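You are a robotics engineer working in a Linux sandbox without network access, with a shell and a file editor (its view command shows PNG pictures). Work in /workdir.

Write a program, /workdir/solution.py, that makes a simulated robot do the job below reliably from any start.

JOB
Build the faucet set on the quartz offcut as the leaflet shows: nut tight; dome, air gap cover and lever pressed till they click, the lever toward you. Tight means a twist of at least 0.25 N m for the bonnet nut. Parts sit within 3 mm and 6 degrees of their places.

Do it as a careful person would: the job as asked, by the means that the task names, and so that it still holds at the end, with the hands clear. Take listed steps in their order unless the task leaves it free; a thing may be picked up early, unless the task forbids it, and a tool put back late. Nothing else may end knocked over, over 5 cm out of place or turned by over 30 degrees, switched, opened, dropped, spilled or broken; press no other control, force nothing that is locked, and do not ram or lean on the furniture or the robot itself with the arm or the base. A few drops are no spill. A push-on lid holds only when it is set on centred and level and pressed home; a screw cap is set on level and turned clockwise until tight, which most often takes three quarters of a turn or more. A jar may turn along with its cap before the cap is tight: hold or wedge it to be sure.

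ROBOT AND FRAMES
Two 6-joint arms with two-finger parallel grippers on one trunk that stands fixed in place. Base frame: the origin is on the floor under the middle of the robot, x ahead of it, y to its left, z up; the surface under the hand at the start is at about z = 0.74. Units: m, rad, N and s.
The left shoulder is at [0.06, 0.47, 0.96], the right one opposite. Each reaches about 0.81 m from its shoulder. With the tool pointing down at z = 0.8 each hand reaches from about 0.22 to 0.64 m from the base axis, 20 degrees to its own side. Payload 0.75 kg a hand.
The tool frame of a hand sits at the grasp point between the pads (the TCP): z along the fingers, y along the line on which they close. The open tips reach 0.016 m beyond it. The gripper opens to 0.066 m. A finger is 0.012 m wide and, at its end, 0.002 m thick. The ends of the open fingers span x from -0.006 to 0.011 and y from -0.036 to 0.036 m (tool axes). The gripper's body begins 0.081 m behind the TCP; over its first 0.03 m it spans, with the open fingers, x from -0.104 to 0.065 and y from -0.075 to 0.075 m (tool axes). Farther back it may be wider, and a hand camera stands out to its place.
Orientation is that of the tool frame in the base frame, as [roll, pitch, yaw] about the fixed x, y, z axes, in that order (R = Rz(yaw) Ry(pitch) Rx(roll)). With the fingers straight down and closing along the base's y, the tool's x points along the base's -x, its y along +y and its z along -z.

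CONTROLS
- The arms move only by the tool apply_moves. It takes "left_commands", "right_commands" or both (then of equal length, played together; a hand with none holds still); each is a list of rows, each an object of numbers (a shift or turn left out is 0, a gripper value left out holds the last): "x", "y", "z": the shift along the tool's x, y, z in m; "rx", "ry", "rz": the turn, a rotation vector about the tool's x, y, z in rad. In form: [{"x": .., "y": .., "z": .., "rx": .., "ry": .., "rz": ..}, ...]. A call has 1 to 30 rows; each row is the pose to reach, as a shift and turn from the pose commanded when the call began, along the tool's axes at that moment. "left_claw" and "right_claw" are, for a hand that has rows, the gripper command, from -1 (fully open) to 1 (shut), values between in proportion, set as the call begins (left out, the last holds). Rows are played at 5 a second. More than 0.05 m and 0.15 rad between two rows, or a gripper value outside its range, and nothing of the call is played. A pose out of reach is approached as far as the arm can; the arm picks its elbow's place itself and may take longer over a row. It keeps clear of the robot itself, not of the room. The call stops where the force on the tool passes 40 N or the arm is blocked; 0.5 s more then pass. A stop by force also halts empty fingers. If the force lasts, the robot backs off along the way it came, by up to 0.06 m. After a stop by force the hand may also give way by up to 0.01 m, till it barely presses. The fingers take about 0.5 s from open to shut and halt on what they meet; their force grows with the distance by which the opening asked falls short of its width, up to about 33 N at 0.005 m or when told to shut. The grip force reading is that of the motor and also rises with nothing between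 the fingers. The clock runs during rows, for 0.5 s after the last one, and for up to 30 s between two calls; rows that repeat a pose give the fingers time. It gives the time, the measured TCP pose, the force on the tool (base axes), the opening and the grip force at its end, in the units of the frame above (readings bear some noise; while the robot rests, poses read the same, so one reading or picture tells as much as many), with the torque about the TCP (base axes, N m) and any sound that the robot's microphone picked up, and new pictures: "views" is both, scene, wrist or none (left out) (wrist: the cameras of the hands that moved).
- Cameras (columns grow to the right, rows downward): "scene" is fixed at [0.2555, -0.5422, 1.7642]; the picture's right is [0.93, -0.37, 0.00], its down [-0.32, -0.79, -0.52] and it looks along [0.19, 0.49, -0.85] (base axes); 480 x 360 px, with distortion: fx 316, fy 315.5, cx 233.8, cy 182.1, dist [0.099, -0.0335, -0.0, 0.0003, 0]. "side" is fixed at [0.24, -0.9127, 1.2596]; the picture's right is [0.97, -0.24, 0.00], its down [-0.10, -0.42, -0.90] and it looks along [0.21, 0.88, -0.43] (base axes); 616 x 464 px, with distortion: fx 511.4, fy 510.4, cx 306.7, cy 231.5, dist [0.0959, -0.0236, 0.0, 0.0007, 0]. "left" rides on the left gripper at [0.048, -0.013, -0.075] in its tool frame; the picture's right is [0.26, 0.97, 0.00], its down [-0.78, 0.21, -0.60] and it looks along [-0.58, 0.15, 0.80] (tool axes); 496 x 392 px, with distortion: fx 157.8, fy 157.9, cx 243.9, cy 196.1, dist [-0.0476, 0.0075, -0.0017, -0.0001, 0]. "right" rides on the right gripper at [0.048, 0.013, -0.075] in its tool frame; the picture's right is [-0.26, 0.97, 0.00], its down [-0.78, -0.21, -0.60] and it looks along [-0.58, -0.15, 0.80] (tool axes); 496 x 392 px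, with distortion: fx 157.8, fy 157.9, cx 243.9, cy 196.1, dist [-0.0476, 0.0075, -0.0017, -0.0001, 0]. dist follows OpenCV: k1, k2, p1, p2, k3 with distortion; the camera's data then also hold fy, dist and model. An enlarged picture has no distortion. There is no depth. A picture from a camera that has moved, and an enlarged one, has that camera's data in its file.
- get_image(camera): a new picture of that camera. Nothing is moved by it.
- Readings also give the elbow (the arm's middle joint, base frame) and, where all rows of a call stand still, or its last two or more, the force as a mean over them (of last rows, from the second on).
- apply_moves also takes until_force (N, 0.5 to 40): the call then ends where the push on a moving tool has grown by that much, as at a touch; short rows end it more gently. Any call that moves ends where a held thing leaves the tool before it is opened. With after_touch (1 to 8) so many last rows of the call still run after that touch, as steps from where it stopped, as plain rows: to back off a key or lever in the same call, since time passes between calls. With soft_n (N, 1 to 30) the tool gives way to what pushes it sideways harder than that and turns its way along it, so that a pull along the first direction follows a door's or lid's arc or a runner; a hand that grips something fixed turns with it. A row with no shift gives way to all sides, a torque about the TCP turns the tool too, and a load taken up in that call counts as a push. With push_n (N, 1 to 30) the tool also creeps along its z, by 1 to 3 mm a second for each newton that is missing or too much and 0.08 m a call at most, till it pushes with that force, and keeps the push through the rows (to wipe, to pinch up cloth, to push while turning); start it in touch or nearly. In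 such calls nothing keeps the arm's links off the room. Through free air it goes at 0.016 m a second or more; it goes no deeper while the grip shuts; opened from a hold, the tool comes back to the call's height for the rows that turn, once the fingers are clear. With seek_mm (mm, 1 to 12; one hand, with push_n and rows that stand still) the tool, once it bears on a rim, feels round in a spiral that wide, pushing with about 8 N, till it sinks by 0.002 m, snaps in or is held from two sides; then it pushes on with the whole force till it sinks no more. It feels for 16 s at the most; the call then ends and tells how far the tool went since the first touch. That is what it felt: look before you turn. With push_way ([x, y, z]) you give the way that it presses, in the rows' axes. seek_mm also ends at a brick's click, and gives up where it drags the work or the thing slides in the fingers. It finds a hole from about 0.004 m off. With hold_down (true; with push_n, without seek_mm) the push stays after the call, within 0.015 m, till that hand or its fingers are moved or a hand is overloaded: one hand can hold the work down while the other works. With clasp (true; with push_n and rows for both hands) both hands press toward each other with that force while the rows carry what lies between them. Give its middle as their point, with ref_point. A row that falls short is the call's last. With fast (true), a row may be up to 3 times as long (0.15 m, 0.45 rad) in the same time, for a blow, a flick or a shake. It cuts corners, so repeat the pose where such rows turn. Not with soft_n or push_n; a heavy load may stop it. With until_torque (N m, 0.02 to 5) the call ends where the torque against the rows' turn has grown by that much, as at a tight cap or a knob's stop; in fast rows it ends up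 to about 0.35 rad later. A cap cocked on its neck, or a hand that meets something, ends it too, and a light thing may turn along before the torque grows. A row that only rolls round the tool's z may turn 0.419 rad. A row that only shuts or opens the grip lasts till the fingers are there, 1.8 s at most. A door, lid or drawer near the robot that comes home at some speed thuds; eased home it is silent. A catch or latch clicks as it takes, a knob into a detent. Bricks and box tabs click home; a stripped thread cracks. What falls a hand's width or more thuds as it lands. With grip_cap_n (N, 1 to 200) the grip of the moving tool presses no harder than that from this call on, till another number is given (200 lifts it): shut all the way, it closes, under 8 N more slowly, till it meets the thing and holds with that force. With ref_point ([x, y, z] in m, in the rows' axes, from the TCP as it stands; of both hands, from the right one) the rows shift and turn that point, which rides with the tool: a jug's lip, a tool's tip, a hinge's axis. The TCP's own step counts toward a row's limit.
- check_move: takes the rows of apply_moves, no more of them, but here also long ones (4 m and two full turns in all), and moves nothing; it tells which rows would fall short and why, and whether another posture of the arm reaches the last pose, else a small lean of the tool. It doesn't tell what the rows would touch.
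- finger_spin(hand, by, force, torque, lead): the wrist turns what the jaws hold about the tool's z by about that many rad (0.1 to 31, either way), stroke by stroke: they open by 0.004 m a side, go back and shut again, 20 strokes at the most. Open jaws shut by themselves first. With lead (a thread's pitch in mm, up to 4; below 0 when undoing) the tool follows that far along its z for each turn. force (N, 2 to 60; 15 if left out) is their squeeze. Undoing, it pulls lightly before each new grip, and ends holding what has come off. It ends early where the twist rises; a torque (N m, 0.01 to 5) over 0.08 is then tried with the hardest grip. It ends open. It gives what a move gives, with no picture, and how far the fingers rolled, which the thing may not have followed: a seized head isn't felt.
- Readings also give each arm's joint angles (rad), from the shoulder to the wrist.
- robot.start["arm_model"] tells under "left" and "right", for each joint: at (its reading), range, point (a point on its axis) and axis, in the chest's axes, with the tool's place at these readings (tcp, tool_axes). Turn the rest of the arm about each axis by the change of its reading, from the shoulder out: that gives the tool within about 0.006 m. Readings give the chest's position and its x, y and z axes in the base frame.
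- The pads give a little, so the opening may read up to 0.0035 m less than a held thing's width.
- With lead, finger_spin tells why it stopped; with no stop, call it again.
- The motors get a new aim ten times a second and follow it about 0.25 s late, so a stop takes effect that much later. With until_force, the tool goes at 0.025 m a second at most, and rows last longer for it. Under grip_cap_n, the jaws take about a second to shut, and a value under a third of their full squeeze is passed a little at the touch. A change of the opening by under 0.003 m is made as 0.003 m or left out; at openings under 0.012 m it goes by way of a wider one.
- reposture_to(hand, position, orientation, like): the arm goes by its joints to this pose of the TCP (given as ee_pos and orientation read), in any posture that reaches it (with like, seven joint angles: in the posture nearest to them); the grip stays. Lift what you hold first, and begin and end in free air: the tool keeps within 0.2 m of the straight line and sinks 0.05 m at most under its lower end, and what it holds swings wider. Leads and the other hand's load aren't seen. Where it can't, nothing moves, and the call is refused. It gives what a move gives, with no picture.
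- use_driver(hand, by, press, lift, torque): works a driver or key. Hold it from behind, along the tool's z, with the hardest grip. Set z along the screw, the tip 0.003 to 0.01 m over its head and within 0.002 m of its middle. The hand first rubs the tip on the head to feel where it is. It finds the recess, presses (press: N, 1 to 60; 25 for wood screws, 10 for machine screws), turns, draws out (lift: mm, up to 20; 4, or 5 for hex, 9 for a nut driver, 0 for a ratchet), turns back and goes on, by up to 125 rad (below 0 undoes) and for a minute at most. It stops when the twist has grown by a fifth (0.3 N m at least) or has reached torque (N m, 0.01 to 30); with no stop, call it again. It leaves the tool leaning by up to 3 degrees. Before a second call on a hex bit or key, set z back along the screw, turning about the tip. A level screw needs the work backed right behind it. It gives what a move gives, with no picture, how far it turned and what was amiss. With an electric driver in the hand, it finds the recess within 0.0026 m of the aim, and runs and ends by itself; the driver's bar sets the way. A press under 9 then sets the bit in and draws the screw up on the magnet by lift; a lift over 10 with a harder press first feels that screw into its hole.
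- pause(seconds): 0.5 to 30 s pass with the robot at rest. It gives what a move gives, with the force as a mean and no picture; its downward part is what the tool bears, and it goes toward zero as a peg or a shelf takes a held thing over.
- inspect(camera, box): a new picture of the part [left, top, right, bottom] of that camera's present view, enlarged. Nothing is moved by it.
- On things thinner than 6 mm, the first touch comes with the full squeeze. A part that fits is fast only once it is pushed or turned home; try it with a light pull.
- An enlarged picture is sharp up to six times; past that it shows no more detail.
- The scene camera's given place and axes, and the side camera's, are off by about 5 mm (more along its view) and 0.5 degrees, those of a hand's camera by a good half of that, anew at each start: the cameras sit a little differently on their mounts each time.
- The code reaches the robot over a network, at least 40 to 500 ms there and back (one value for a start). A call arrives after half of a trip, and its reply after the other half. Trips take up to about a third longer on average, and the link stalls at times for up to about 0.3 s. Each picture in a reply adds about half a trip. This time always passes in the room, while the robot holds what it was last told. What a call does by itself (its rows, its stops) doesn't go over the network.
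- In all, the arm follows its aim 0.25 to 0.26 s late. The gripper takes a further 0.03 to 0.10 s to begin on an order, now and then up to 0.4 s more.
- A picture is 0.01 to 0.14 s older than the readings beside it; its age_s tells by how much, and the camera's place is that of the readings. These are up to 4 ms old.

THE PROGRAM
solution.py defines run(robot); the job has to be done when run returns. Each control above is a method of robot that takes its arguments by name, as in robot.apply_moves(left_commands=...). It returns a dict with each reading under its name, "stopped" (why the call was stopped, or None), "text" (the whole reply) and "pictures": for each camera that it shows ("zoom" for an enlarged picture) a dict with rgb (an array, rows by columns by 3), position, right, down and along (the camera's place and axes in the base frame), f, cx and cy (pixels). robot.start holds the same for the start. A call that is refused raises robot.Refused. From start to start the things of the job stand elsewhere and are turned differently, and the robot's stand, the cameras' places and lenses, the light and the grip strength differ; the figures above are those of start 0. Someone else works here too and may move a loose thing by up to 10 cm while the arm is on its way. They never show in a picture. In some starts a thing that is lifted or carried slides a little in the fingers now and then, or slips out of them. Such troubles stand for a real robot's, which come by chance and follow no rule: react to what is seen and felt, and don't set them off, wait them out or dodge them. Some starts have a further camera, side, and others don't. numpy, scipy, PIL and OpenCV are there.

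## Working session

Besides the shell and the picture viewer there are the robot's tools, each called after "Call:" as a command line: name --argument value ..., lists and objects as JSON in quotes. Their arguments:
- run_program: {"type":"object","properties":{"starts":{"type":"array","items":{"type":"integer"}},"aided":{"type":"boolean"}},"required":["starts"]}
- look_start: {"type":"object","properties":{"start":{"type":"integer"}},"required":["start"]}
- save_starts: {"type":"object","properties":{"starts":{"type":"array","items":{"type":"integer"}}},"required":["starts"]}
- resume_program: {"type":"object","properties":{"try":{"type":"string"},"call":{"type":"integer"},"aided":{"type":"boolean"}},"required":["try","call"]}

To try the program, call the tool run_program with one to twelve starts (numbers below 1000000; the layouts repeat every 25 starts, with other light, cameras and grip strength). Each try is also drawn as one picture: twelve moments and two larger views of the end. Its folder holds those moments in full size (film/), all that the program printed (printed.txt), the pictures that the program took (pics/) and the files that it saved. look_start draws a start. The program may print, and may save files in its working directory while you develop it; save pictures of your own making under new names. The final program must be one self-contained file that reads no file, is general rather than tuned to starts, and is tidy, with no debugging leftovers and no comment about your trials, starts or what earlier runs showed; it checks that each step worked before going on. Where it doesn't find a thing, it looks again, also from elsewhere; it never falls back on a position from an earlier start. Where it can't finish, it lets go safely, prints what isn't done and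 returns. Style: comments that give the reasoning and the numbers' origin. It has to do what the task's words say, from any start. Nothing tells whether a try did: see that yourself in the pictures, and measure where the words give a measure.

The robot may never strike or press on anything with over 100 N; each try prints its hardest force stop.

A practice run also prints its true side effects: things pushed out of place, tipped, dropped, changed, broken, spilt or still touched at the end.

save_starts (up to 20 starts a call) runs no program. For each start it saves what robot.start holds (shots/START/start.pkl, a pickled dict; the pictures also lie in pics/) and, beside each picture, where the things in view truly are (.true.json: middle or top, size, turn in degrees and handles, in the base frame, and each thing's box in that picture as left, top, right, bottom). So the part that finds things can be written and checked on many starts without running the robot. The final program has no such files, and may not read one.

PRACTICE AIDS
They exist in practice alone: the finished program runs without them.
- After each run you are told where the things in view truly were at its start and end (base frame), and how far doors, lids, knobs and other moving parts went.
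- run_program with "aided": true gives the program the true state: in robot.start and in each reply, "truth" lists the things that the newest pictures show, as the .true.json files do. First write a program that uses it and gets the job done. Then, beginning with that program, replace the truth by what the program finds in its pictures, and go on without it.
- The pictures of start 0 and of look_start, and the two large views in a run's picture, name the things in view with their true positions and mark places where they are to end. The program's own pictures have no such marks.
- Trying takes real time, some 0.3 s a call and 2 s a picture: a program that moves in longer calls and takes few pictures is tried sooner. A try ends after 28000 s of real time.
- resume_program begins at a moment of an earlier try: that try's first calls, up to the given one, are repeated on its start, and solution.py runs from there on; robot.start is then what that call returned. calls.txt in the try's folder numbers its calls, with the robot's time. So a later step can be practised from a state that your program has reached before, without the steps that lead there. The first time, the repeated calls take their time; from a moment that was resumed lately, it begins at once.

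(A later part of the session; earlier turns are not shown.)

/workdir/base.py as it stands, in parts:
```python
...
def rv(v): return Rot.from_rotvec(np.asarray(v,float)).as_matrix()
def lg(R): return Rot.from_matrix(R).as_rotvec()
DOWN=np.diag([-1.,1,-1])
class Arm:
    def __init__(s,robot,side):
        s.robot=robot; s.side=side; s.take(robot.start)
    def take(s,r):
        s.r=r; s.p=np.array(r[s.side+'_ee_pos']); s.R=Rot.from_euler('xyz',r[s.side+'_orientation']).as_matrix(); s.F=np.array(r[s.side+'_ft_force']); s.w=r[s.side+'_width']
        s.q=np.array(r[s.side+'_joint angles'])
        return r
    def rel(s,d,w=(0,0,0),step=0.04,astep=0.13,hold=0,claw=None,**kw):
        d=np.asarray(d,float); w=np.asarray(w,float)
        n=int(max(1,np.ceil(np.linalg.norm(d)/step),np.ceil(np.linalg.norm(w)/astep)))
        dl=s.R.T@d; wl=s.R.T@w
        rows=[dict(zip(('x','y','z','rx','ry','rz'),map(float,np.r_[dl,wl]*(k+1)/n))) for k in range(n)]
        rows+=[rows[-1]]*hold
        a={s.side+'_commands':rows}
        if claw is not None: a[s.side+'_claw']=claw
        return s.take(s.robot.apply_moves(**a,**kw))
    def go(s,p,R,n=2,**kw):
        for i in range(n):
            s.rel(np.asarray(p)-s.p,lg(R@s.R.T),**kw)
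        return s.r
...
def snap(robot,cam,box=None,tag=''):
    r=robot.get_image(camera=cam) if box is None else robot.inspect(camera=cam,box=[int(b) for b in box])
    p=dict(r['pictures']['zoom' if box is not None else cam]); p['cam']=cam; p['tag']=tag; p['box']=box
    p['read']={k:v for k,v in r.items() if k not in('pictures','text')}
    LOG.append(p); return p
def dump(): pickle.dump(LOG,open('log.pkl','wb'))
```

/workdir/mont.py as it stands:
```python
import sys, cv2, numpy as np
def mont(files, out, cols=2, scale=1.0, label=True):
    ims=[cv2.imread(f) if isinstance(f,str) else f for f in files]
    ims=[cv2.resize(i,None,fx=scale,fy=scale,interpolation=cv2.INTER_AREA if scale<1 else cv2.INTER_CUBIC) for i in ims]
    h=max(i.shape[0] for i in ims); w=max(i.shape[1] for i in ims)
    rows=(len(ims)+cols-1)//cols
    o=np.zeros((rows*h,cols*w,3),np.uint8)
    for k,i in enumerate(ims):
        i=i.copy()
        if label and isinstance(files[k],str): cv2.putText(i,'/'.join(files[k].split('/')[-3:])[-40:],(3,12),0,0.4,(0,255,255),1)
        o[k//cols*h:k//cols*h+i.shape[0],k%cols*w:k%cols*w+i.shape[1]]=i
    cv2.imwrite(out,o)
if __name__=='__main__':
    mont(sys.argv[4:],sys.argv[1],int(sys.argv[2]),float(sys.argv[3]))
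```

View /workdir/v/a.png

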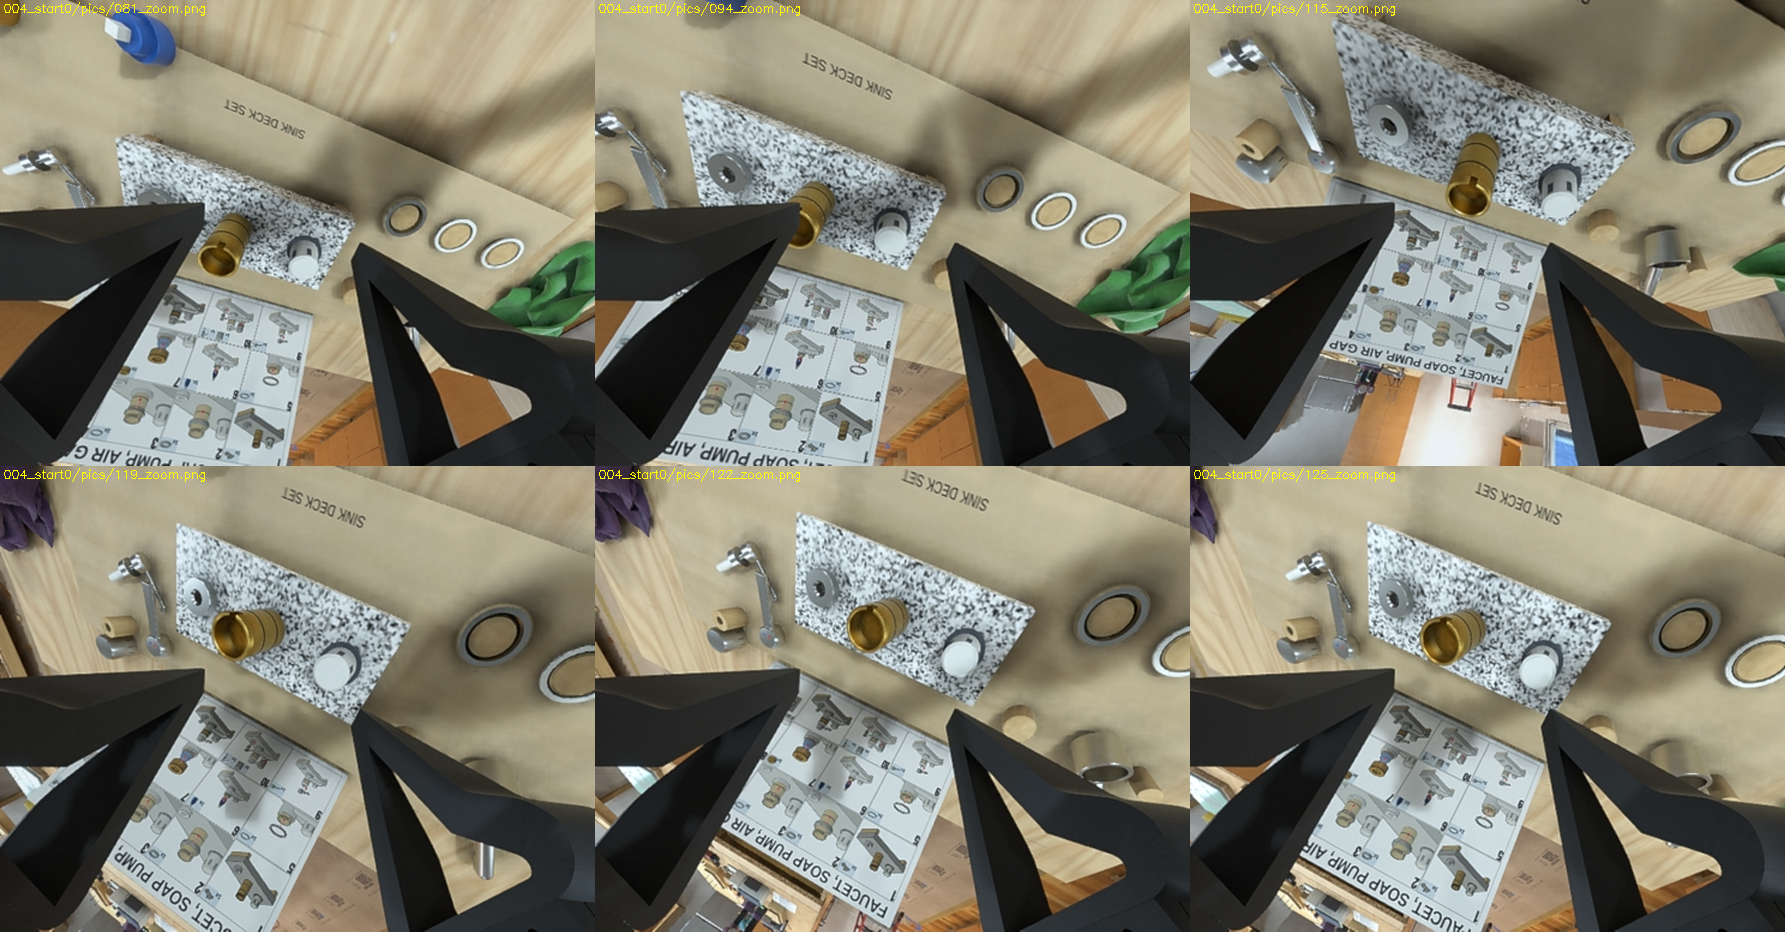

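```bash
cd /workdir; cat >> base.py <<'EOF'
L1=np.hypot(0.3,0.06); L2=0.3; L3=0.1997; OFF=np.arctan2(0.06,0.3)
def Rz(a): return rv([0,0,a])
def Ry(a): return rv([0,a,0])
def Rx(a): return rv([a,0,0])
def SH(side): return np.array([0.06,0.47 if side=='left' else -0.47,0.96])
def tool(az,tilt,roll=0): return Rz(az)@Ry(-tilt)@DOWN@Rz(roll)
def ik(side,p,R):
    w=np.asarray(p)-L3*R[:,2]-SH(side); d=np.linalg.norm(w)
    if d>L1+L2-1e-4 or d<0.1: return None
    az=np.arctan2(w[1],w[0]); rad=np.hypot(w[0],w[1])
    bend=np.arccos((d*d-L1*L1-L2*L2)/(2*L1*L2))
    up=np.arctan2(rad,w[2])-np.arctan2(L2*np.sin(bend),L1+L2*np.cos(bend))
    M=(Rz(az)@Ry(up+bend)).T@R
    a,b,c=Rot.from_matrix(M).as_euler('ZYZ')
    s=-1 if side=='left' else 1
    return np.array([s*az,up-OFF,0,bend+OFF,s*a,b,s*c]),d
CAMP={'left':np.array([0.048,-0.013,-0.075]),'right':np.array([0.048,0.013,-0.075])}
def proj(p,X):
    Rc=np.array([p['right'],p['down'],p['along']]); x=(np.asarray(X)-p['position'])@Rc.T
    a=x[...,:2]/x[...,2:]
    if 'dist' in p:
        k1,k2,p1,p2,k3=p['dist']; r2=(a**2).sum(-1,keepdims=True); a=a*(1+k1*r2+k2*r2*r2)
    return a*p['f']+[p['cx'],p['cy']]
def campose(A):
    s=1 if A.side=='left' else -1
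    M=np.array([[0.26*s,0.97,0],[-0.78,0.21*s,-0.6],[-0.58,0.15*s,0.8]])@A.R.T
    return dict(position=A.p+A.R@CAMP[A.side],right=M[0],down=M[1],along=M[2],f=157.8,cx=243.9,cy=196.1,dist=[-0.0476,0.0075,0,0,0])
def boxat(c,X,rad,W=496,H=392,mx=6):
    u=proj(c,X); h=max(H/mx/2,rad/np.linalg.norm(np.asarray(X)-c['position'])*c['f']); w=h*W/H
    w=min(w,W/2); h=min(h,H/2)
    u=np.clip(u,[w,h],[W-w,H-h]); return [u[0]-w,u[1]-h,u[0]+w,u[1]+h]
def azim(side,X): d=np.asarray(X)-SH(side); return np.arctan2(d[1],d[0])
def view(A,X,D,daz,tilt,off=0.2):
    R=tool(azim(A.side,X)+daz,tilt); v=R@np.array([-np.sin(off),0,np.cos(off)])
    p=np.asarray(X)-D*v-R@CAMP[A.side]
    return p,R
EOF
cat > t.py <<'EOF'
from base import *
d=pickle.load(open('shots/0/start.pkl','rb'))
np.set_printoptions(precision=3,suppress=True)
for s in('left','right'):
    print(ik(s,d[s+'_ee_pos'],Rot.from_euler('xyz',d[s+'_orientation']).as_matrix()),d[s+'_joint angles'])
for p in pickle.load(open('runs/004_start0/log.pkl','rb'))[-4:]:
    d=p['read']; s='left'
    print(d.keys()); break
EOF
python3 t.py
```

```text
(array([0.919, 0.352, 0.   , 1.252, 0.   , 1.56 , 0.913]), np.float64(0.5236746858081315)) [0.92, 0.356, 0.0, 1.248, 0.0, 1.562, 0.913]
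(array([0.893, 0.229, 0.   , 1.43 , 0.001, 1.503, 0.89 ]), np.float64(0.4945308338832921)) [0.894, 0.232, 0.0, 1.428, 0.002, 1.504, 0.888]
dict_keys(['stopped', '1.21 times; it has an f, cx and cy of its own', 'truth'])
```

```bash
cd /workdir; python3 - <<'EOF'
s=open('base.py').read()
s=s.replace("p['read']={k:v for k,v in r.items() if k not in('pictures','text')}","p['read']={k:v for k,v in LAST[0].items() if k not in('pictures','text')}; p['truth']=r.get('truth')")
s=s.replace("        s.r=r; s.p","        LAST[0]=r; s.r=r; s.p").replace("class Arm:","LAST=[None]\nclass Arm:")
s=s.replace("n=int(max(1,np.ceil(np.linalg.norm(d)/step),np.ceil(np.linalg.norm(w)/astep)))","n=int(min(30-hold,max(1,np.ceil(np.linalg.norm(d)/step),np.ceil(np.linalg.norm(w)/astep))))")
open('base.py','w').write(s)
EOF
cat base.py > solution.py; cat >> solution.py <<'EOF'
def run(robot):
    np.set_printoptions(precision=4,suppress=True,linewidth=200)
    L=Arm(robot,'left'); R=Arm(robot,'right')
    T={}
    for t in robot.start['truth']: T.setdefault(t['name'],np.array(t['centre']))
    t0=time.time()
    def look(A,name,X,D,rad,daz,tilt,wide=False):
        for tl in np.arange(tilt,1.2,0.05):
            p,Rm=view(A,X,D,daz,tl); k=ik(A.side,p,Rm)
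            if k is not None and k[1]<0.575: break
        else: print('skip',name); return
        if p[2]<0.83: print('low',name,p); return
        A.go(p,Rm,n=2)
        print(name,round(tl,2),A.p,((A.p-p)*1000).round(1),np.degrees(lg(A.R@Rm.T)).round(1),A.F,round(time.time()-t0))
        snap(robot,A.side,boxat(campose(A),X,rad),name)
        if wide: snap(robot,A.side,[0,0,496,392],name+'_wide')
    R.go([0.35,-0.35,1.0],DOWN,n=1)
    B=T['quartz offcut']+[0,0,0.0]
    for daz,tilt,D in [(0,0.3,0.25),(0,0.55,0.2),(0.5,0.55,0.2),(-0.5,0.55,0.2),(0,0.8,0.22),(0.8,0.4,0.22)]:
        look(L,'station',B,D,0.14,daz,tilt)
    look(L,'body',B+[0,0,0.045],0.17,0.045,0,0.4)
    look(L,'gap',B+[0,0.085,0.0],0.17,0.045,0,0.3)
    L.go([0.45,0.2,0.95],tool(-0.6,0.3),n=1)
    for n,rad in [('base ring',0.035),('bearing ring',0.035)]:
        look(L,n,T[n],0.16,rad,0,0.0,True); look(L,n,T[n],0.19,rad,0,0.7)
    S=T['swivel spout']+[0,0,0.02]
    look(L,'spout',S,0.25,0.13,0,0.1); look(L,'spout',S,0.25,0.13,0.7,0.6); look(L,'spout',S,0.25,0.13,-0.7,0.6)
    L.go([0.35,0.35,1.0],DOWN,n=1)
    for daz,tilt,D in [(0,0.3,0.25),(0,0.55,0.2),(0.5,0.55,0.2),(-0.5,0.55,0.2),(0,0.8,0.22),(-0.8,0.4,0.22)]:
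        look(R,'station',B,D,0.14,daz,tilt)
    look(R,'flange',B+[0,-0.085,-0.01],0.16,0.035,0,0.2)
    R.go([0.4,-0.2,0.95],tool(0.6,0.2),n=1)
    for n,rad in [('faucet cartridge',0.045),('bonnet nut',0.04),('dome cover',0.04),('soap pump',0.07),('faucet lever',0.075),('air gap cover',0.045)]:
        look(R,n,T[n],0.19,rad,0,0.0,True); look(R,n,T[n],0.21,rad,0.4,0.7)
    R.go([0.35,-0.3,1.0],DOWN,n=1)
    A=R
    A.go([0.5,-0.04,0.93],tool(0.78,0.55),n=3); print(ik('right',A.p,A.R))
    for ax in range(3):
        for d in [0.001,0.001,0.001,0.001,-0.001,-0.001,-0.001,-0.001,-0.001,0.003,0.003,-0.003,-0.003,0.02,-0.02]:
            v=np.zeros(3); v[ax]=d; p0=A.p.copy(); R0=A.R.copy(); A.rel(v); print('ax',ax,d,((A.p-p0)*1000).round(1),np.degrees(lg(A.R@R0.T)).round(2),A.F)
    dump()
EOF
```

```text
(no output)
```

Call:
run_program --starts '[0]' --aided true

```text
start 0: the program ran to its end; ended at 161 s after 163 calls; force stops 0; side effects: none; picture: runs/005_start0/film.png
truly, at the start (base frame, m): base ring middle [0.45, 0.2, 0.764], turned -90.0 degrees; bearing ring middle [0.45, 0.285, 0.762], turned -90.0 degrees; swivel spout middle [0.651, 0.36, 0.773], turned 129.0 degrees; bearing ring middle [0.45, 0.37, 0.762], turned -90.0 degrees; faucet cartridge middle [0.378, -0.137, 0.788], turned -14.0 degrees; soap pump middle [0.575, -0.282, 0.762], turned -133.0 degrees; bonnet nut middle [0.39, -0.292, 0.764], turned -85.0 degrees; dome cover middle [0.378, -0.388, 0.759], turned 113.0 degrees; faucet lever middle [0.605, -0.23, 0.775], turned -90.0 degrees; air gap cover middle [0.687, -0.33, 0.778], turned -166.0 degrees; quartz offcut middle [0.525, -0.015, 0.817], turned -90.0 degrees; faucet kit board middle [0.535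, -0.015, 0.769], turned -90.0 degrees
truly, at the end (base frame, m): base ring middle [0.45, 0.2, 0.764], turned -90.0 degrees; bearing ring middle [0.45, 0.285, 0.762], turned -90.0 degrees; swivel spout middle [0.651, 0.36, 0.773], turned 129.0 degrees; bearing ring middle [0.45, 0.37, 0.762], turned -90.0 degrees; faucet cartridge middle [0.378, -0.137, 0.788], turned -14.0 degrees; soap pump middle [0.575, -0.282, 0.762], turned -133.0 degrees; bonnet nut middle [0.39, -0.292, 0.764], turned -85.0 degrees; dome cover middle [0.378, -0.388, 0.759], turned 113.0 degrees; faucet lever middle [0.605, -0.23, 0.775], turned -90.0 degrees; air gap cover middle [0.687, -0.33, 0.778], turned -166.0 degrees; quartz offcut middle [0.525, -0.015, 0.817], turned -90.0 degrees; faucet kit board middle [0.535, -0.015, 0.769], turned -90.0 degrees; faucet leaflet middle [0.805, -0.04, 0.873], turned -90.0 degrees; polishing cloth middle [0.499, 0.525, 0.766], its own corners [[0.557, 0.601, 0.744], [0.515, 0.505, 0.742], [0.404, 0.599, 0.744], [0.6, 0.477, 0.751]], 21% lying open
6.1 -5.7  0.2]
ax 0 -0.001 [0.  0.1 0. ] [0. 0. 0.] [-6.5 -5.8  0.2]
ax 0 -0.001 [0.2 0.3 0.1] [ 0.07 -0.01  0.03] [1.8 0.5 1.7]
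ax 0 -0.001 [-0.1  0.2  0.1] [0. 0. 0.] [2.1 0.6 1.3]
ax 0 -0.001 [-0.8  0.1 -1.3] [-0.07  0.01  0.14] [6.2 5.2 1.8]
ax 0 0.003 [-0.9 -0.3 -1.1] [-0.2   0.13 -0.03] [-7.9 -7.5 -1.3]
ax 0 0.003 [0.9 1.6 2.1] [ 0.15 -0.01  0.06] [-12.1 -10.2  -1.7]
ax 0 -0.003 [0.2 0.1 0. ] [ 0.08 -0.08  0.  ] [1.  1.7 1.6]
ax 0 -0.003 [-0.7 -0.9 -3. ] [-0.3   0.02  0.11] [8.6 6.8 0.6]
ax 0 0.02 [13.2  1.3  2.9] [0.29 0.13 0.07] [-11.6 -11.1  -1.1]
ax 0 -0.02 [-12.4  -2.  -12.1] [-0.8   0.5  -0.12] [12.2 12.3 -0.3]
ax 1 0.001 [-0.7  0.4  0.1] [-0.07 -0.07 -0.06] [13.9 11.3 -0.7]
ax 1 0.001 [-0.1  0.   0.1] [0. 0. 0.] [ 8.   6.3 -2. ]
ax 1 0.001 [-0.8  1.   0.3] [0.07 0.07 0.06] [ 4.5  2.8 -3. ]
ax 1 0.001 [-1.   0.4  0.1] [-0.08  0.08 -0.  ] [-3.  -5.5 -3.9]
ax 1 -0.001 [-0.1  0.1  0.3] [0. 0. 0.] [ 1.8  1.1 -2.5]
ax 1 -0.001 [0.  0.1 0.2] [ 0.08 -0.08  0.  ] [ 4.   3.7 -1.7]
ax 1 -0.001 [0.1 0.1 0.3] [0. 0. 0.] [ 8.8  8.8 -1.8]
ax 1 -0.001 [-0.8 -0.1 -1.5] [ 0.07  0.07 -0.06] [11.3 12.6 -0.5]
ax 1 -0.001 [-0.1 -0.1  0.1] [0. 0. 0.] [11.7 12.9 -1.2]
ax 1 0.003 [-0.3 -0.3 -0.1] [-0.08  0.08  0.  ] [-0.3  0.8 -3.4]
ax 1 0.003 [1.2 0.8 2.9] [ 0.09 -0.23  0.06] [-5.  -6.7 -4.2]
ax 1 -0.003 [0.  0.1 0.2] [ 0.08 -0.08 -0.  ] [ 6.4  6.4 -0.2]
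ax 1 -0.003 [-1.5 -0.9 -3. ] [-0.09  0.23 -0.17] [11.8 12.5 -1.3]
ax 1 0.02 [ 0.7 15.3 12.4] [ 0.58 -0.71  0.23] [-10.6 -11.8  -1.3]
ax 1 -0.02 [ -2.6 -13.6 -12.2] [-0.58  0.71  0.  ] [11.7 12.1 -1.7]
ax 2 0.001 [ 0.2 -0.8  0.1] [ 0.   -0.   -0.11] [10.7 12.5 -1.1]
ax 2 0.001 [-0.1 -0.3  1. ] [0. 0. 0.] [ 9.5  9.6 -2.3]
ax 2 0.001 [-0.6 -0.7 -0.4] [-0.2   0.2   0.11] [ 5.   4.5 -3.7]
ax 2 0.001 [-0.1  0.   0.5] [0. 0. 0.] [ 4.7  7.7 -4.7]
ax 2 -0.001 [0.1 0.  0.2] [0. 0. 0.] [ 5.6  8.1 -3.3]
ax 2 -0.001 [0.  0.  0.3] [ 0.08 -0.08  0.  ] [ 2.7  4.1 -2.3]
ax 2 -0.001 [ 0.2 -0.1  0.3] [ 0.08 -0.08 -0.  ] [ 3.7  4.2 -2.4]
ax 2 -0.001 [0.4 0.4 0.5] [ 0.12 -0.12 -0.  ] [ 7.5  8.6 -1.5]
ax 2 -0.001 [0.3 0.4 0.2] [ 0.08 -0.08  0.  ] [ 4.5  5.6 -0.6]
ax 2 0.003 [-0.4 -0.4 -0.2] [-0.12  0.12  0.  ] [ 0.7  0.7 -3.4]
ax 2 0.003 [-0.8 -0.8 -0.4] [-0.33  0.32 -0.  ] [ 0.8  2.3 -4.7]
ax 2 -0.003 [0.4 0.3 0.5] [ 0.16 -0.16  0.  ] [ 1.   0.9 -1.9]
ax 2 -0.003 [1.  0.8 0.7] [ 0.24 -0.24 -0.  ] [ 3.5  6.2 -1.1]
ax 2 0.02 [-1.7 -1.8  9.6] [-0.45  0.6   0.06] [ 0.   0.6 -6. ]
ax 2 -0.02 [ 2.7  2.8 -1.7] [ 1.15 -1.28 -0.06] [3.6 6.4 1.9]
```

```bash
cd /workdir; head -50 runs/005_start0/printed.txt; cat > show.py <<'EOF'
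import pickle,sys,cv2
from mont import mont
L=pickle.load(open(sys.argv[1]+'/log.pkl','rb'))
idx=[int(a) for a in sys.argv[5:]]
ims=[]
for i in idx:
    im=cv2.cvtColor(L[i]['rgb'],cv2.COLOR_RGB2BGR); cv2.putText(im,f"{i} {L[i]['tag']}",(3,14),0,0.5,(0,255,255),1); ims.append(im)
mont(ims,sys.argv[2],int(sys.argv[3]),float(sys.argv[4]))
EOF
python3 -c "
import pickle
L=pickle.load(open('runs/005_start0/log.pkl','rb')); print([(i,p['tag'],round(p['f'])) for i,p in enumerate(L)])"
```

```text
station 0.4 [0.4864 0.0413 0.9733] [-1.1 -1.6  0.4] [-0.2 -0.1 -0.6] [-11.6  11.   -2.9] 8
station 0.55 [0.4962 0.0348 0.9171] [ 0.7  0.2 -7.4] [0.5 0.2 0.3] [ 11.6 -12.6  -1.5] 13
station 0.55 [0.4767 0.0157 0.9247] [1.4 1.4 0.2] [ 0.  -0.   0.3] [-8.2 13.3 -0.3] 18
station 0.55 [0.5211 0.0404 0.9238] [-1.8 -2.2 -0.7] [-0.2  0.1 -0.3] [-14.6   9.6  -1. ] 26
station 0.8 [0.4683 0.0671 0.9188] [1.7 2.5 0.8] [ 0.  -0.3  0.1] [ 9.9 -7.4 -1.9] 32
station 0.55 [ 0.4518 -0.0033  0.9394] [-3.4 -1.8  0.3] [ 0.1 -0.  -0.2] [-10.1  15.1  -1.6] 39
body 0.5 [0.5146 0.0181 0.9505] [2.  1.4 1.3] [-0.   0.2  0.1] [-12.   11.3  -3.4] 45
gap 0.3 [0.5218 0.0895 0.9036] [-1.5  0.9 -5.1] [ 0.4  0.6 -0. ] [ 5.9 -5.3 -2.1] 50
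base ring 0.0 [0.4711 0.2021 0.8461] [0.4 0.6 0.3] [ 0.3  0.3 -0. ] [-10.9   5.7   0.7] 56
base ring 0.7 [0.412  0.2418 0.8525] [ 7.1 -5.2 -3.2] [ 1.9  2.4 -0.2] [ 7.1 -5.3 -3.9] 63
bearing ring 0.0 [0.467  0.292  0.8476] [-3.2  2.2  3.8] [-0.5 -0.5 -0.4] [-8.1  3.9  0.5] 69
bearing ring 0.7 [0.4088 0.3186 0.8515] [10.9 -5.5 -2.2] [2.4 4.5 0.6] [ 7.1 -4.  -3. ] 76
spout 0.2 [0.6186 0.3803 0.9594] [0.  1.  0.1] [-0.4  0.   0.3] [-16.4   2.7  -3.6] 82
spout 0.6 [0.56   0.325  0.9305] [ 0.1  1.7 -1.9] [0.4 0.1 0.3] [11.2 -6.  -2. ] 87
spout 0.6 [0.5987 0.4443 0.9333] [-0.6  0.8  0.9] [ 0.1 -0.  -0.4] [-12.4  -0.8  -0.5] 95
station 0.35 [ 0.4903 -0.0647  0.9768] [-1.   1.5  0.7] [-0.1  0.   0.3] [-13.1 -12.9  -3.4] 105
station 0.55 [ 0.4942 -0.0625  0.9253] [0.3 1.1 0.8] [ 0.3 -0.2  0.3] [10.5 11.6 -1.6] 109
station 0.55 [ 0.5245 -0.0753  0.9247] [ 3.5 -2.7  0.2] [-0.  -0.3 -0.2] [-13.   -9.   -0.6] 113
station 0.55 [ 0.4744 -0.0433  0.9238] [-0.  -0.5 -0.7] [-0.4  0.1 -0.1] [ -9.2 -11.8  -0.8] 119
station 0.8 [ 0.4623 -0.0921  0.9182] [-1.8  0.6  0.2] [ 0.3  0.4 -0.1] [ 7.1  8.2 -3.2] 124
station 0.45 [ 0.467  -0.0275  0.9455] [-0.4 -1.   0. ] [-0.   0.1 -0.1] [-10.5 -14.1  -1.7] 129
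flange 0.2 [ 0.5303 -0.1065  0.8903] [-2.5  3.9 -0.1] [0.1 0.4 0.5] [-15.1 -11.3  -1. ] 135
faucet cartridge 0.0 [ 0.394  -0.1379  0.8995] [-0.5  0.7  0.3] [ 0.  -0.1  0.1] [-8.7 -8.4 -1.5] 142
faucet cartridge 0.7 [ 0.3615 -0.2153  0.8925] [-0.5  0.6  0.4] [ 0.5 -0.   0.3] [ 7.5  5.4 -1.9] 149
bonnet nut 0.0 [ 0.4058 -0.2987  0.8748] [ 0.6 -0.1 -0.4] [-0.3  0.1 -0.1] [-9.3 -2.4 -0.8] 156
bonnet nut 0.7 [ 0.3506 -0.3611  0.8685] [0.2 1.  0.4] [ 0.4  0.  -0.4] [ 7.3  1.6 -3.8] 164
dome cover 0.0 [ 0.3914 -0.3989  0.87  ] [ 0.2 -0.9 -0.2] [-0.   0.3  0. ] [-8.3 -2.9 -0.7] 170
dome cover 0.7 [ 0.3223 -0.4461  0.8625] [-0.4  0.5 -0.6] [ 0.2 -0.1  0.3] [ 5.4  0.4 -2.6] 178
soap pump 0.0 [ 0.5886 -0.2911  0.8717] [-0.5 -0.4 -1.5] [-0.2  0.2 -0.1] [-15.5  -6.2  -1. ] 184
soap pump 0.7 [ 0.5256 -0.3444  0.8658] [-0.1  1.3 -0.3] [ 0.4 -0.  -0.2] [10.2  1.3 -4.8] 191
faucet lever 0.15 [ 0.6061 -0.2474  0.8871] [ 1.8 -2.9  0.6] [-0.5  0.1 -0.2] [-17.7  -7.7  -2. ] 197
faucet lever 0.7 [ 0.5595 -0.2967  0.8796] [-0.4  0.   0.5] [ 0.4 -0.  -0.2] [10.4  3.3 -3.5] 204
air gap cover 0.3 [ 0.6684 -0.3509  0.8876] [ 1.1 -3.2  0.3] [-0.1  0.1 -0.1] [-19.7  -4.9  -2. ] 211
air gap cover 0.7 [ 0.63   -0.3854  0.8827] [0.1 1.3 0.6] [ 0.5 -0.1  0.2] [12.5  0.5 -2.8] 217
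(array([ 0.7715,  0.6097,  0.    ,  1.2027,  0.0068,  0.7743, -0.0134]), np.float64(0.5310058883043894))
ax 0 0.001 [0.  0.1 0. ] [0. 0. 0.] [-5.4 -6.   0.5]
ax 0 0.001 [-0.1  0.4  0.1] [-0.03 -0.03  0.08] [-8.6 -8.2 -0.4]
ax 0 0.001 [0.  0.3 0.4] [ 0.   -0.    0.06] [-10.6 -11.1  -1.5]
ax 0 0.001 [0.7 0.8 0.6] [-0.03 -0.03  0.14] [-10.2 -11.   -1.4]
ax 0 -0.001 [0.1 0.1 0.1] [ 0.08 -0.08 -0.  ] [-6.1 -5.7  0.2]
ax 0 -0.001 [0.  0.1 0. ] [0. 0. 0.] [-6.5 -5.8  0.2]
ax 0 -0.001 [0.2 0.3 0.1] [ 0.07 -0.01  0.03] [1.8 0.5 1.7]
ax 0 -0.001 [-0.1  0.2  0.1] [0. 0. 0.] [2.1 0.6 1.3]
ax 0 -0.001 [-0.8  0.1 -1.3] [-0.07  0.01  0.14] [6.2 5.2 1.8]
ax 0 0.003 [-0.9 -0.3 -1.1] [-0.2   0.13 -0.03] [-7.9 -7.5 -1.3]
ax 0 0.003 [0.9 1.6 2.1] [ 0.15 -0.01  0.06] [-12.1 -10.2  -1.7]
ax 0 -0.003 [0.2 0.1 0. ] [ 0.08 -0.08  0.  ] [1.  1.7 1.6]
ax 0 -0.003 [-0.7 -0.9 -3. ] [-0.3   0.02  0.11] [8.6 6.8 0.6]
ax 0 0.02 [13.2  1.3  2.9] [0.29 0.13 0.07] [-11.6 -11.1  -1.1]
ax 0 -0.02 [-12.4  -2.  -12.1] [-0.8   0.5  -0.12] [12.2 12.3 -0.3]
[(0, 'station', 327), (1, 'station', 253), (2, 'station', 258), (3, 'station', 258), (4, 'station', 288), (5, 'station', 291), (6, 'body', 709), (7, 'gap', 696), (8, 'base ring', 857), (9, 'base ring_wide', 146), (10, 'base ring', 897), (11, 'bearing ring', 883), (12, 'bearing ring_wide', 146), (13, 'bearing ring', 897), (14, 'spout', 354), (15, 'spout', 349), (16, 'spout', 356), (17, 'station', 327), (18, 'station', 260), (19, 'station', 261), (20, 'station', 258), (21, 'station', 288), (22, 'station', 286), (23, 'flange', 847), (24, 'faucet cartridge', 788), (25, 'faucet cartridge_wide', 146), (26, 'faucet cartridge', 869), (27, 'bonnet nut', 882), (28, 'bonnet nut_wide', 146), (29, 'bonnet nut', 894), (30, 'dome cover', 896), (31, 'dome cover_wide', 146),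 (32, 'dome cover', 910), (33, 'soap pump', 501), (34, 'soap pump_wide', 146), (35, 'soap pump', 555), (36, 'faucet lever', 471), (37, 'faucet lever_wide', 146), (38, 'faucet lever', 519), (39, 'air gap cover', 786), (40, 'air gap cover_wide', 146), (41, 'air gap cover', 869)]
```

```bash
cd /workdir; python3 show.py runs/005_start0 v/a.png 4 1 0 18 6 7 8 10 11 13 14 15 16 23; python3 show.py runs/005_start0 v/b.png 4 1 24 26 27 29 30 32 33 35 36 38 39 41
```

```text
(no output)
```

View /workdir/v/a.png

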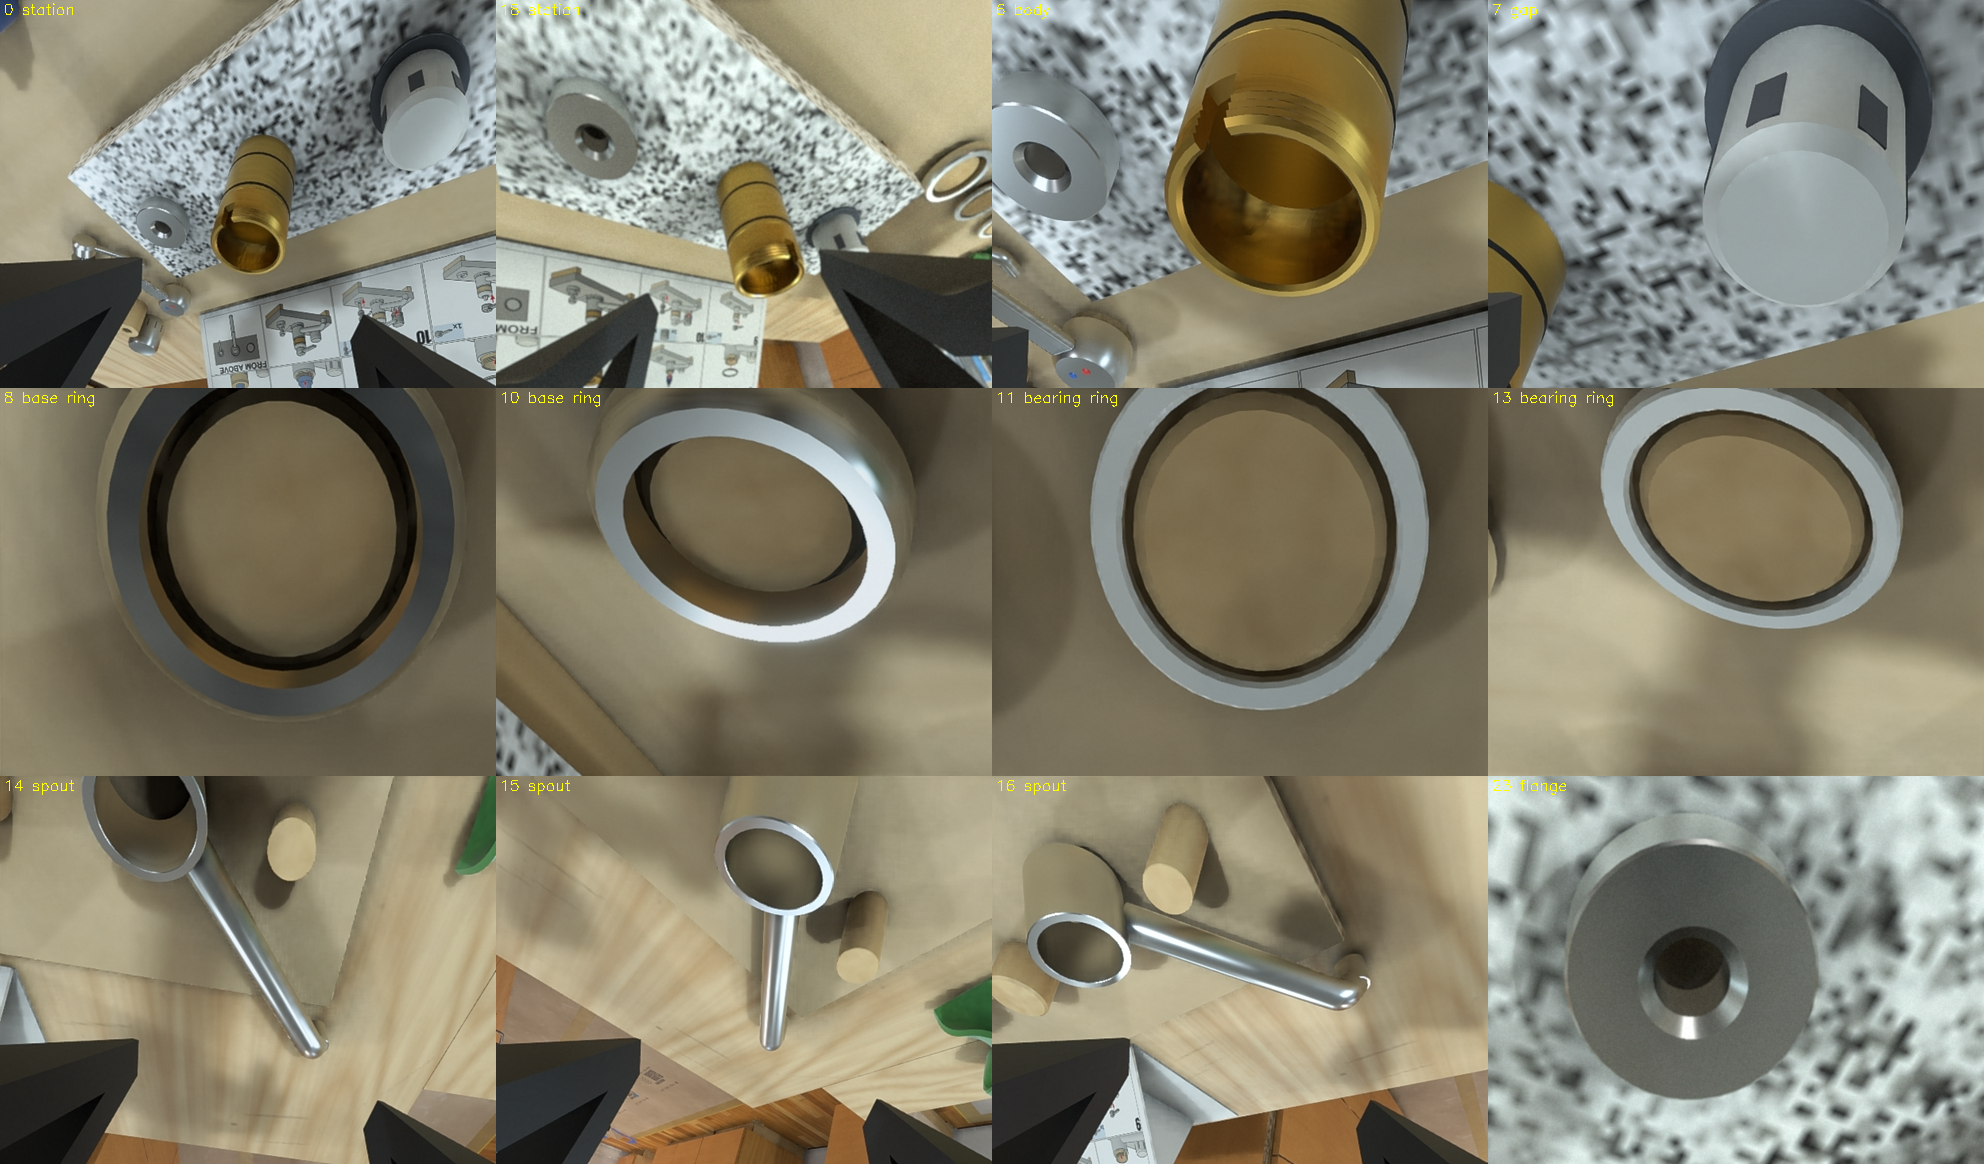

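View /workdir/v/b.png

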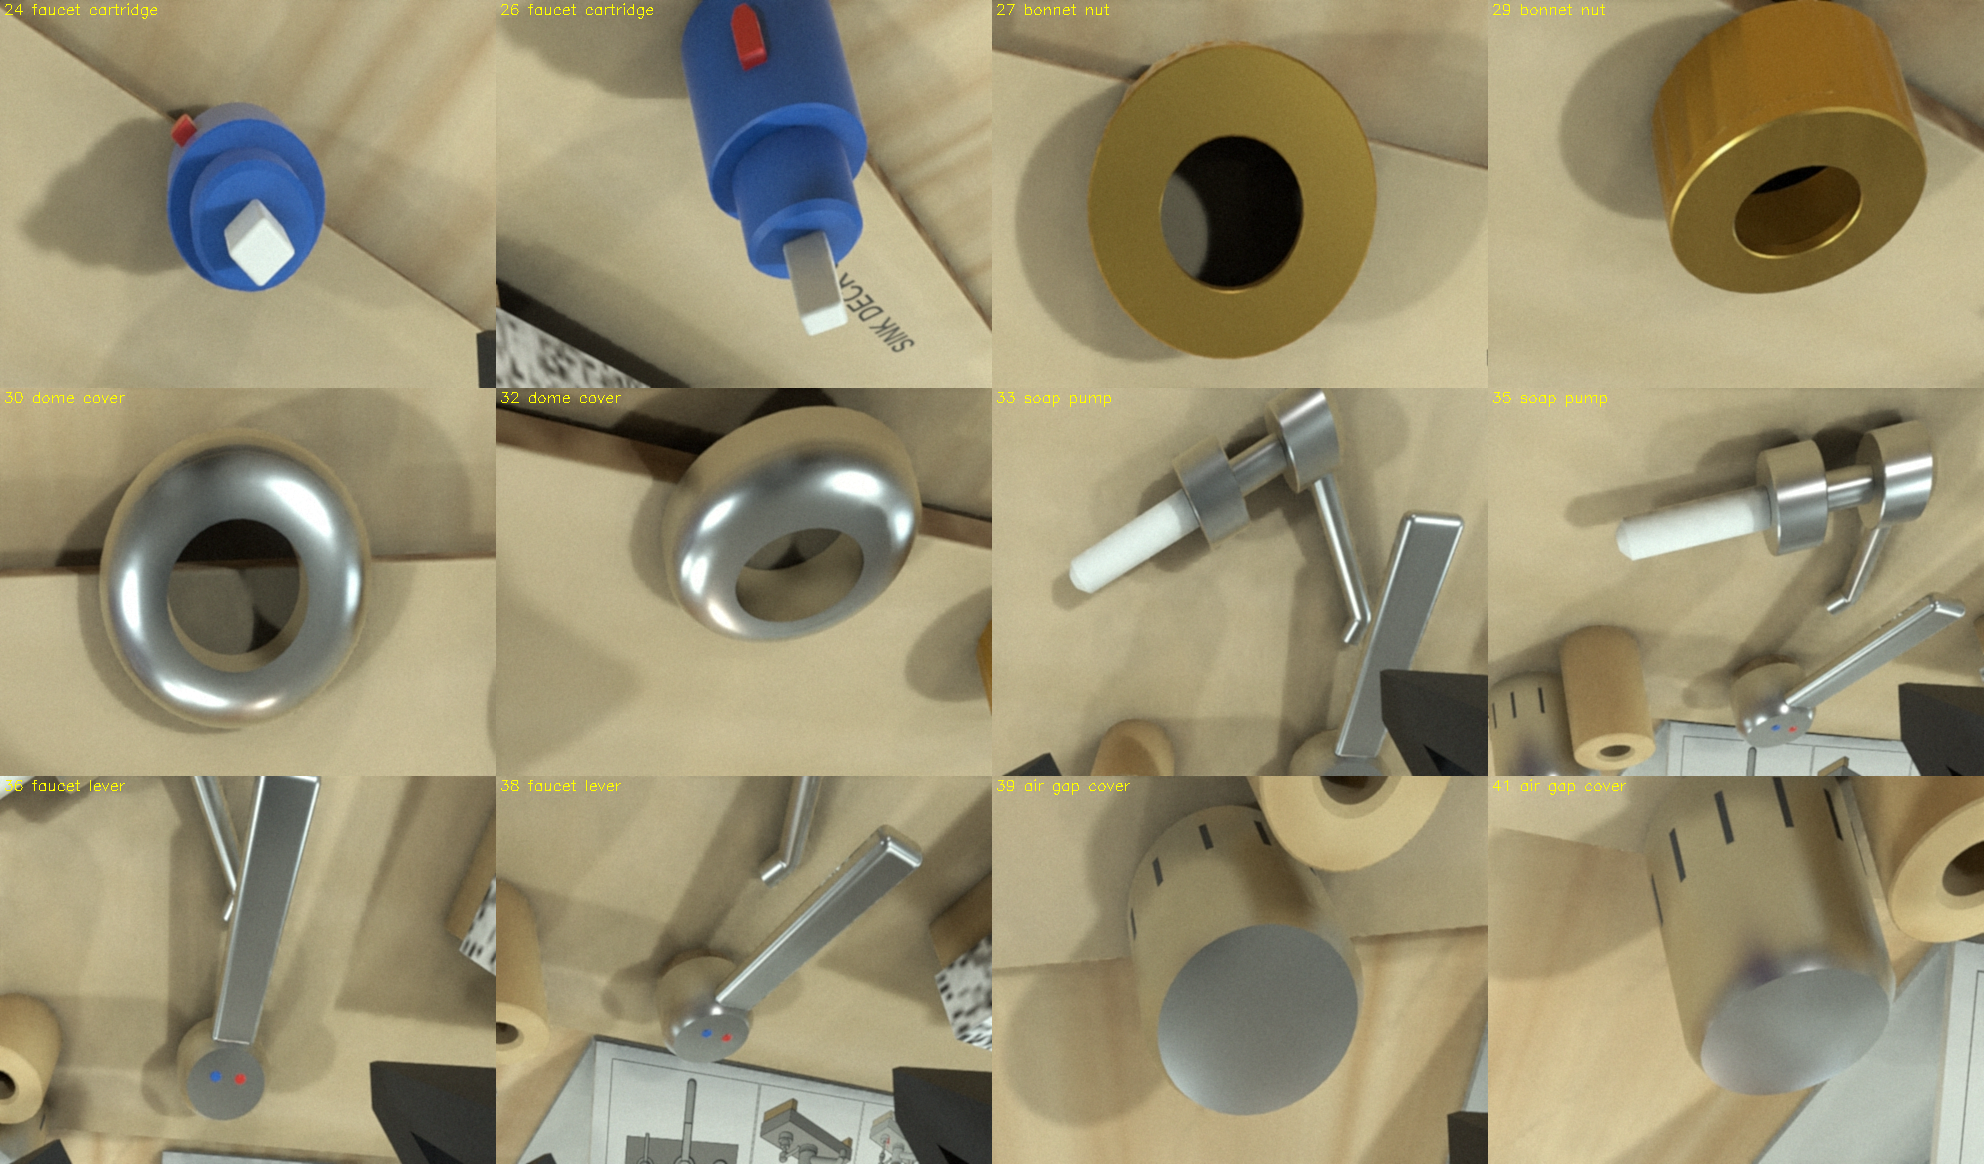

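```bash
cd /workdir; cat base.py > solution.py; cat >> solution.py <<'EOF'
def run(robot):
    L=Arm(robot,'left'); R=Arm(robot,'right')
    L.go([0.25,0.4,1.1],DOWN,n=1); R.go([0.25,-0.4,1.1],DOWN,n=1)
    c=robot.start['pictures']['side']; H,W=c['rgb'].shape[:2]
    for t in robot.start['truth']:
        n=t['name']; X=np.array(t['centre'])
        if n in('faucet kit board','faucet leaflet') or 'cloth' in n or 'shirt' in n: continue
        rad=max(t['size'])*0.45
        p=snap(robot,'side',boxat(c,X,rad,W,H),n); p['thing']=t
        if n=='quartz offcut':
            p=snap(robot,'side',boxat(c,X+[0,0,0.02],0.03,W,H),'body'); p['thing']=t
    dump()
EOF
```

```text
(no output)
```

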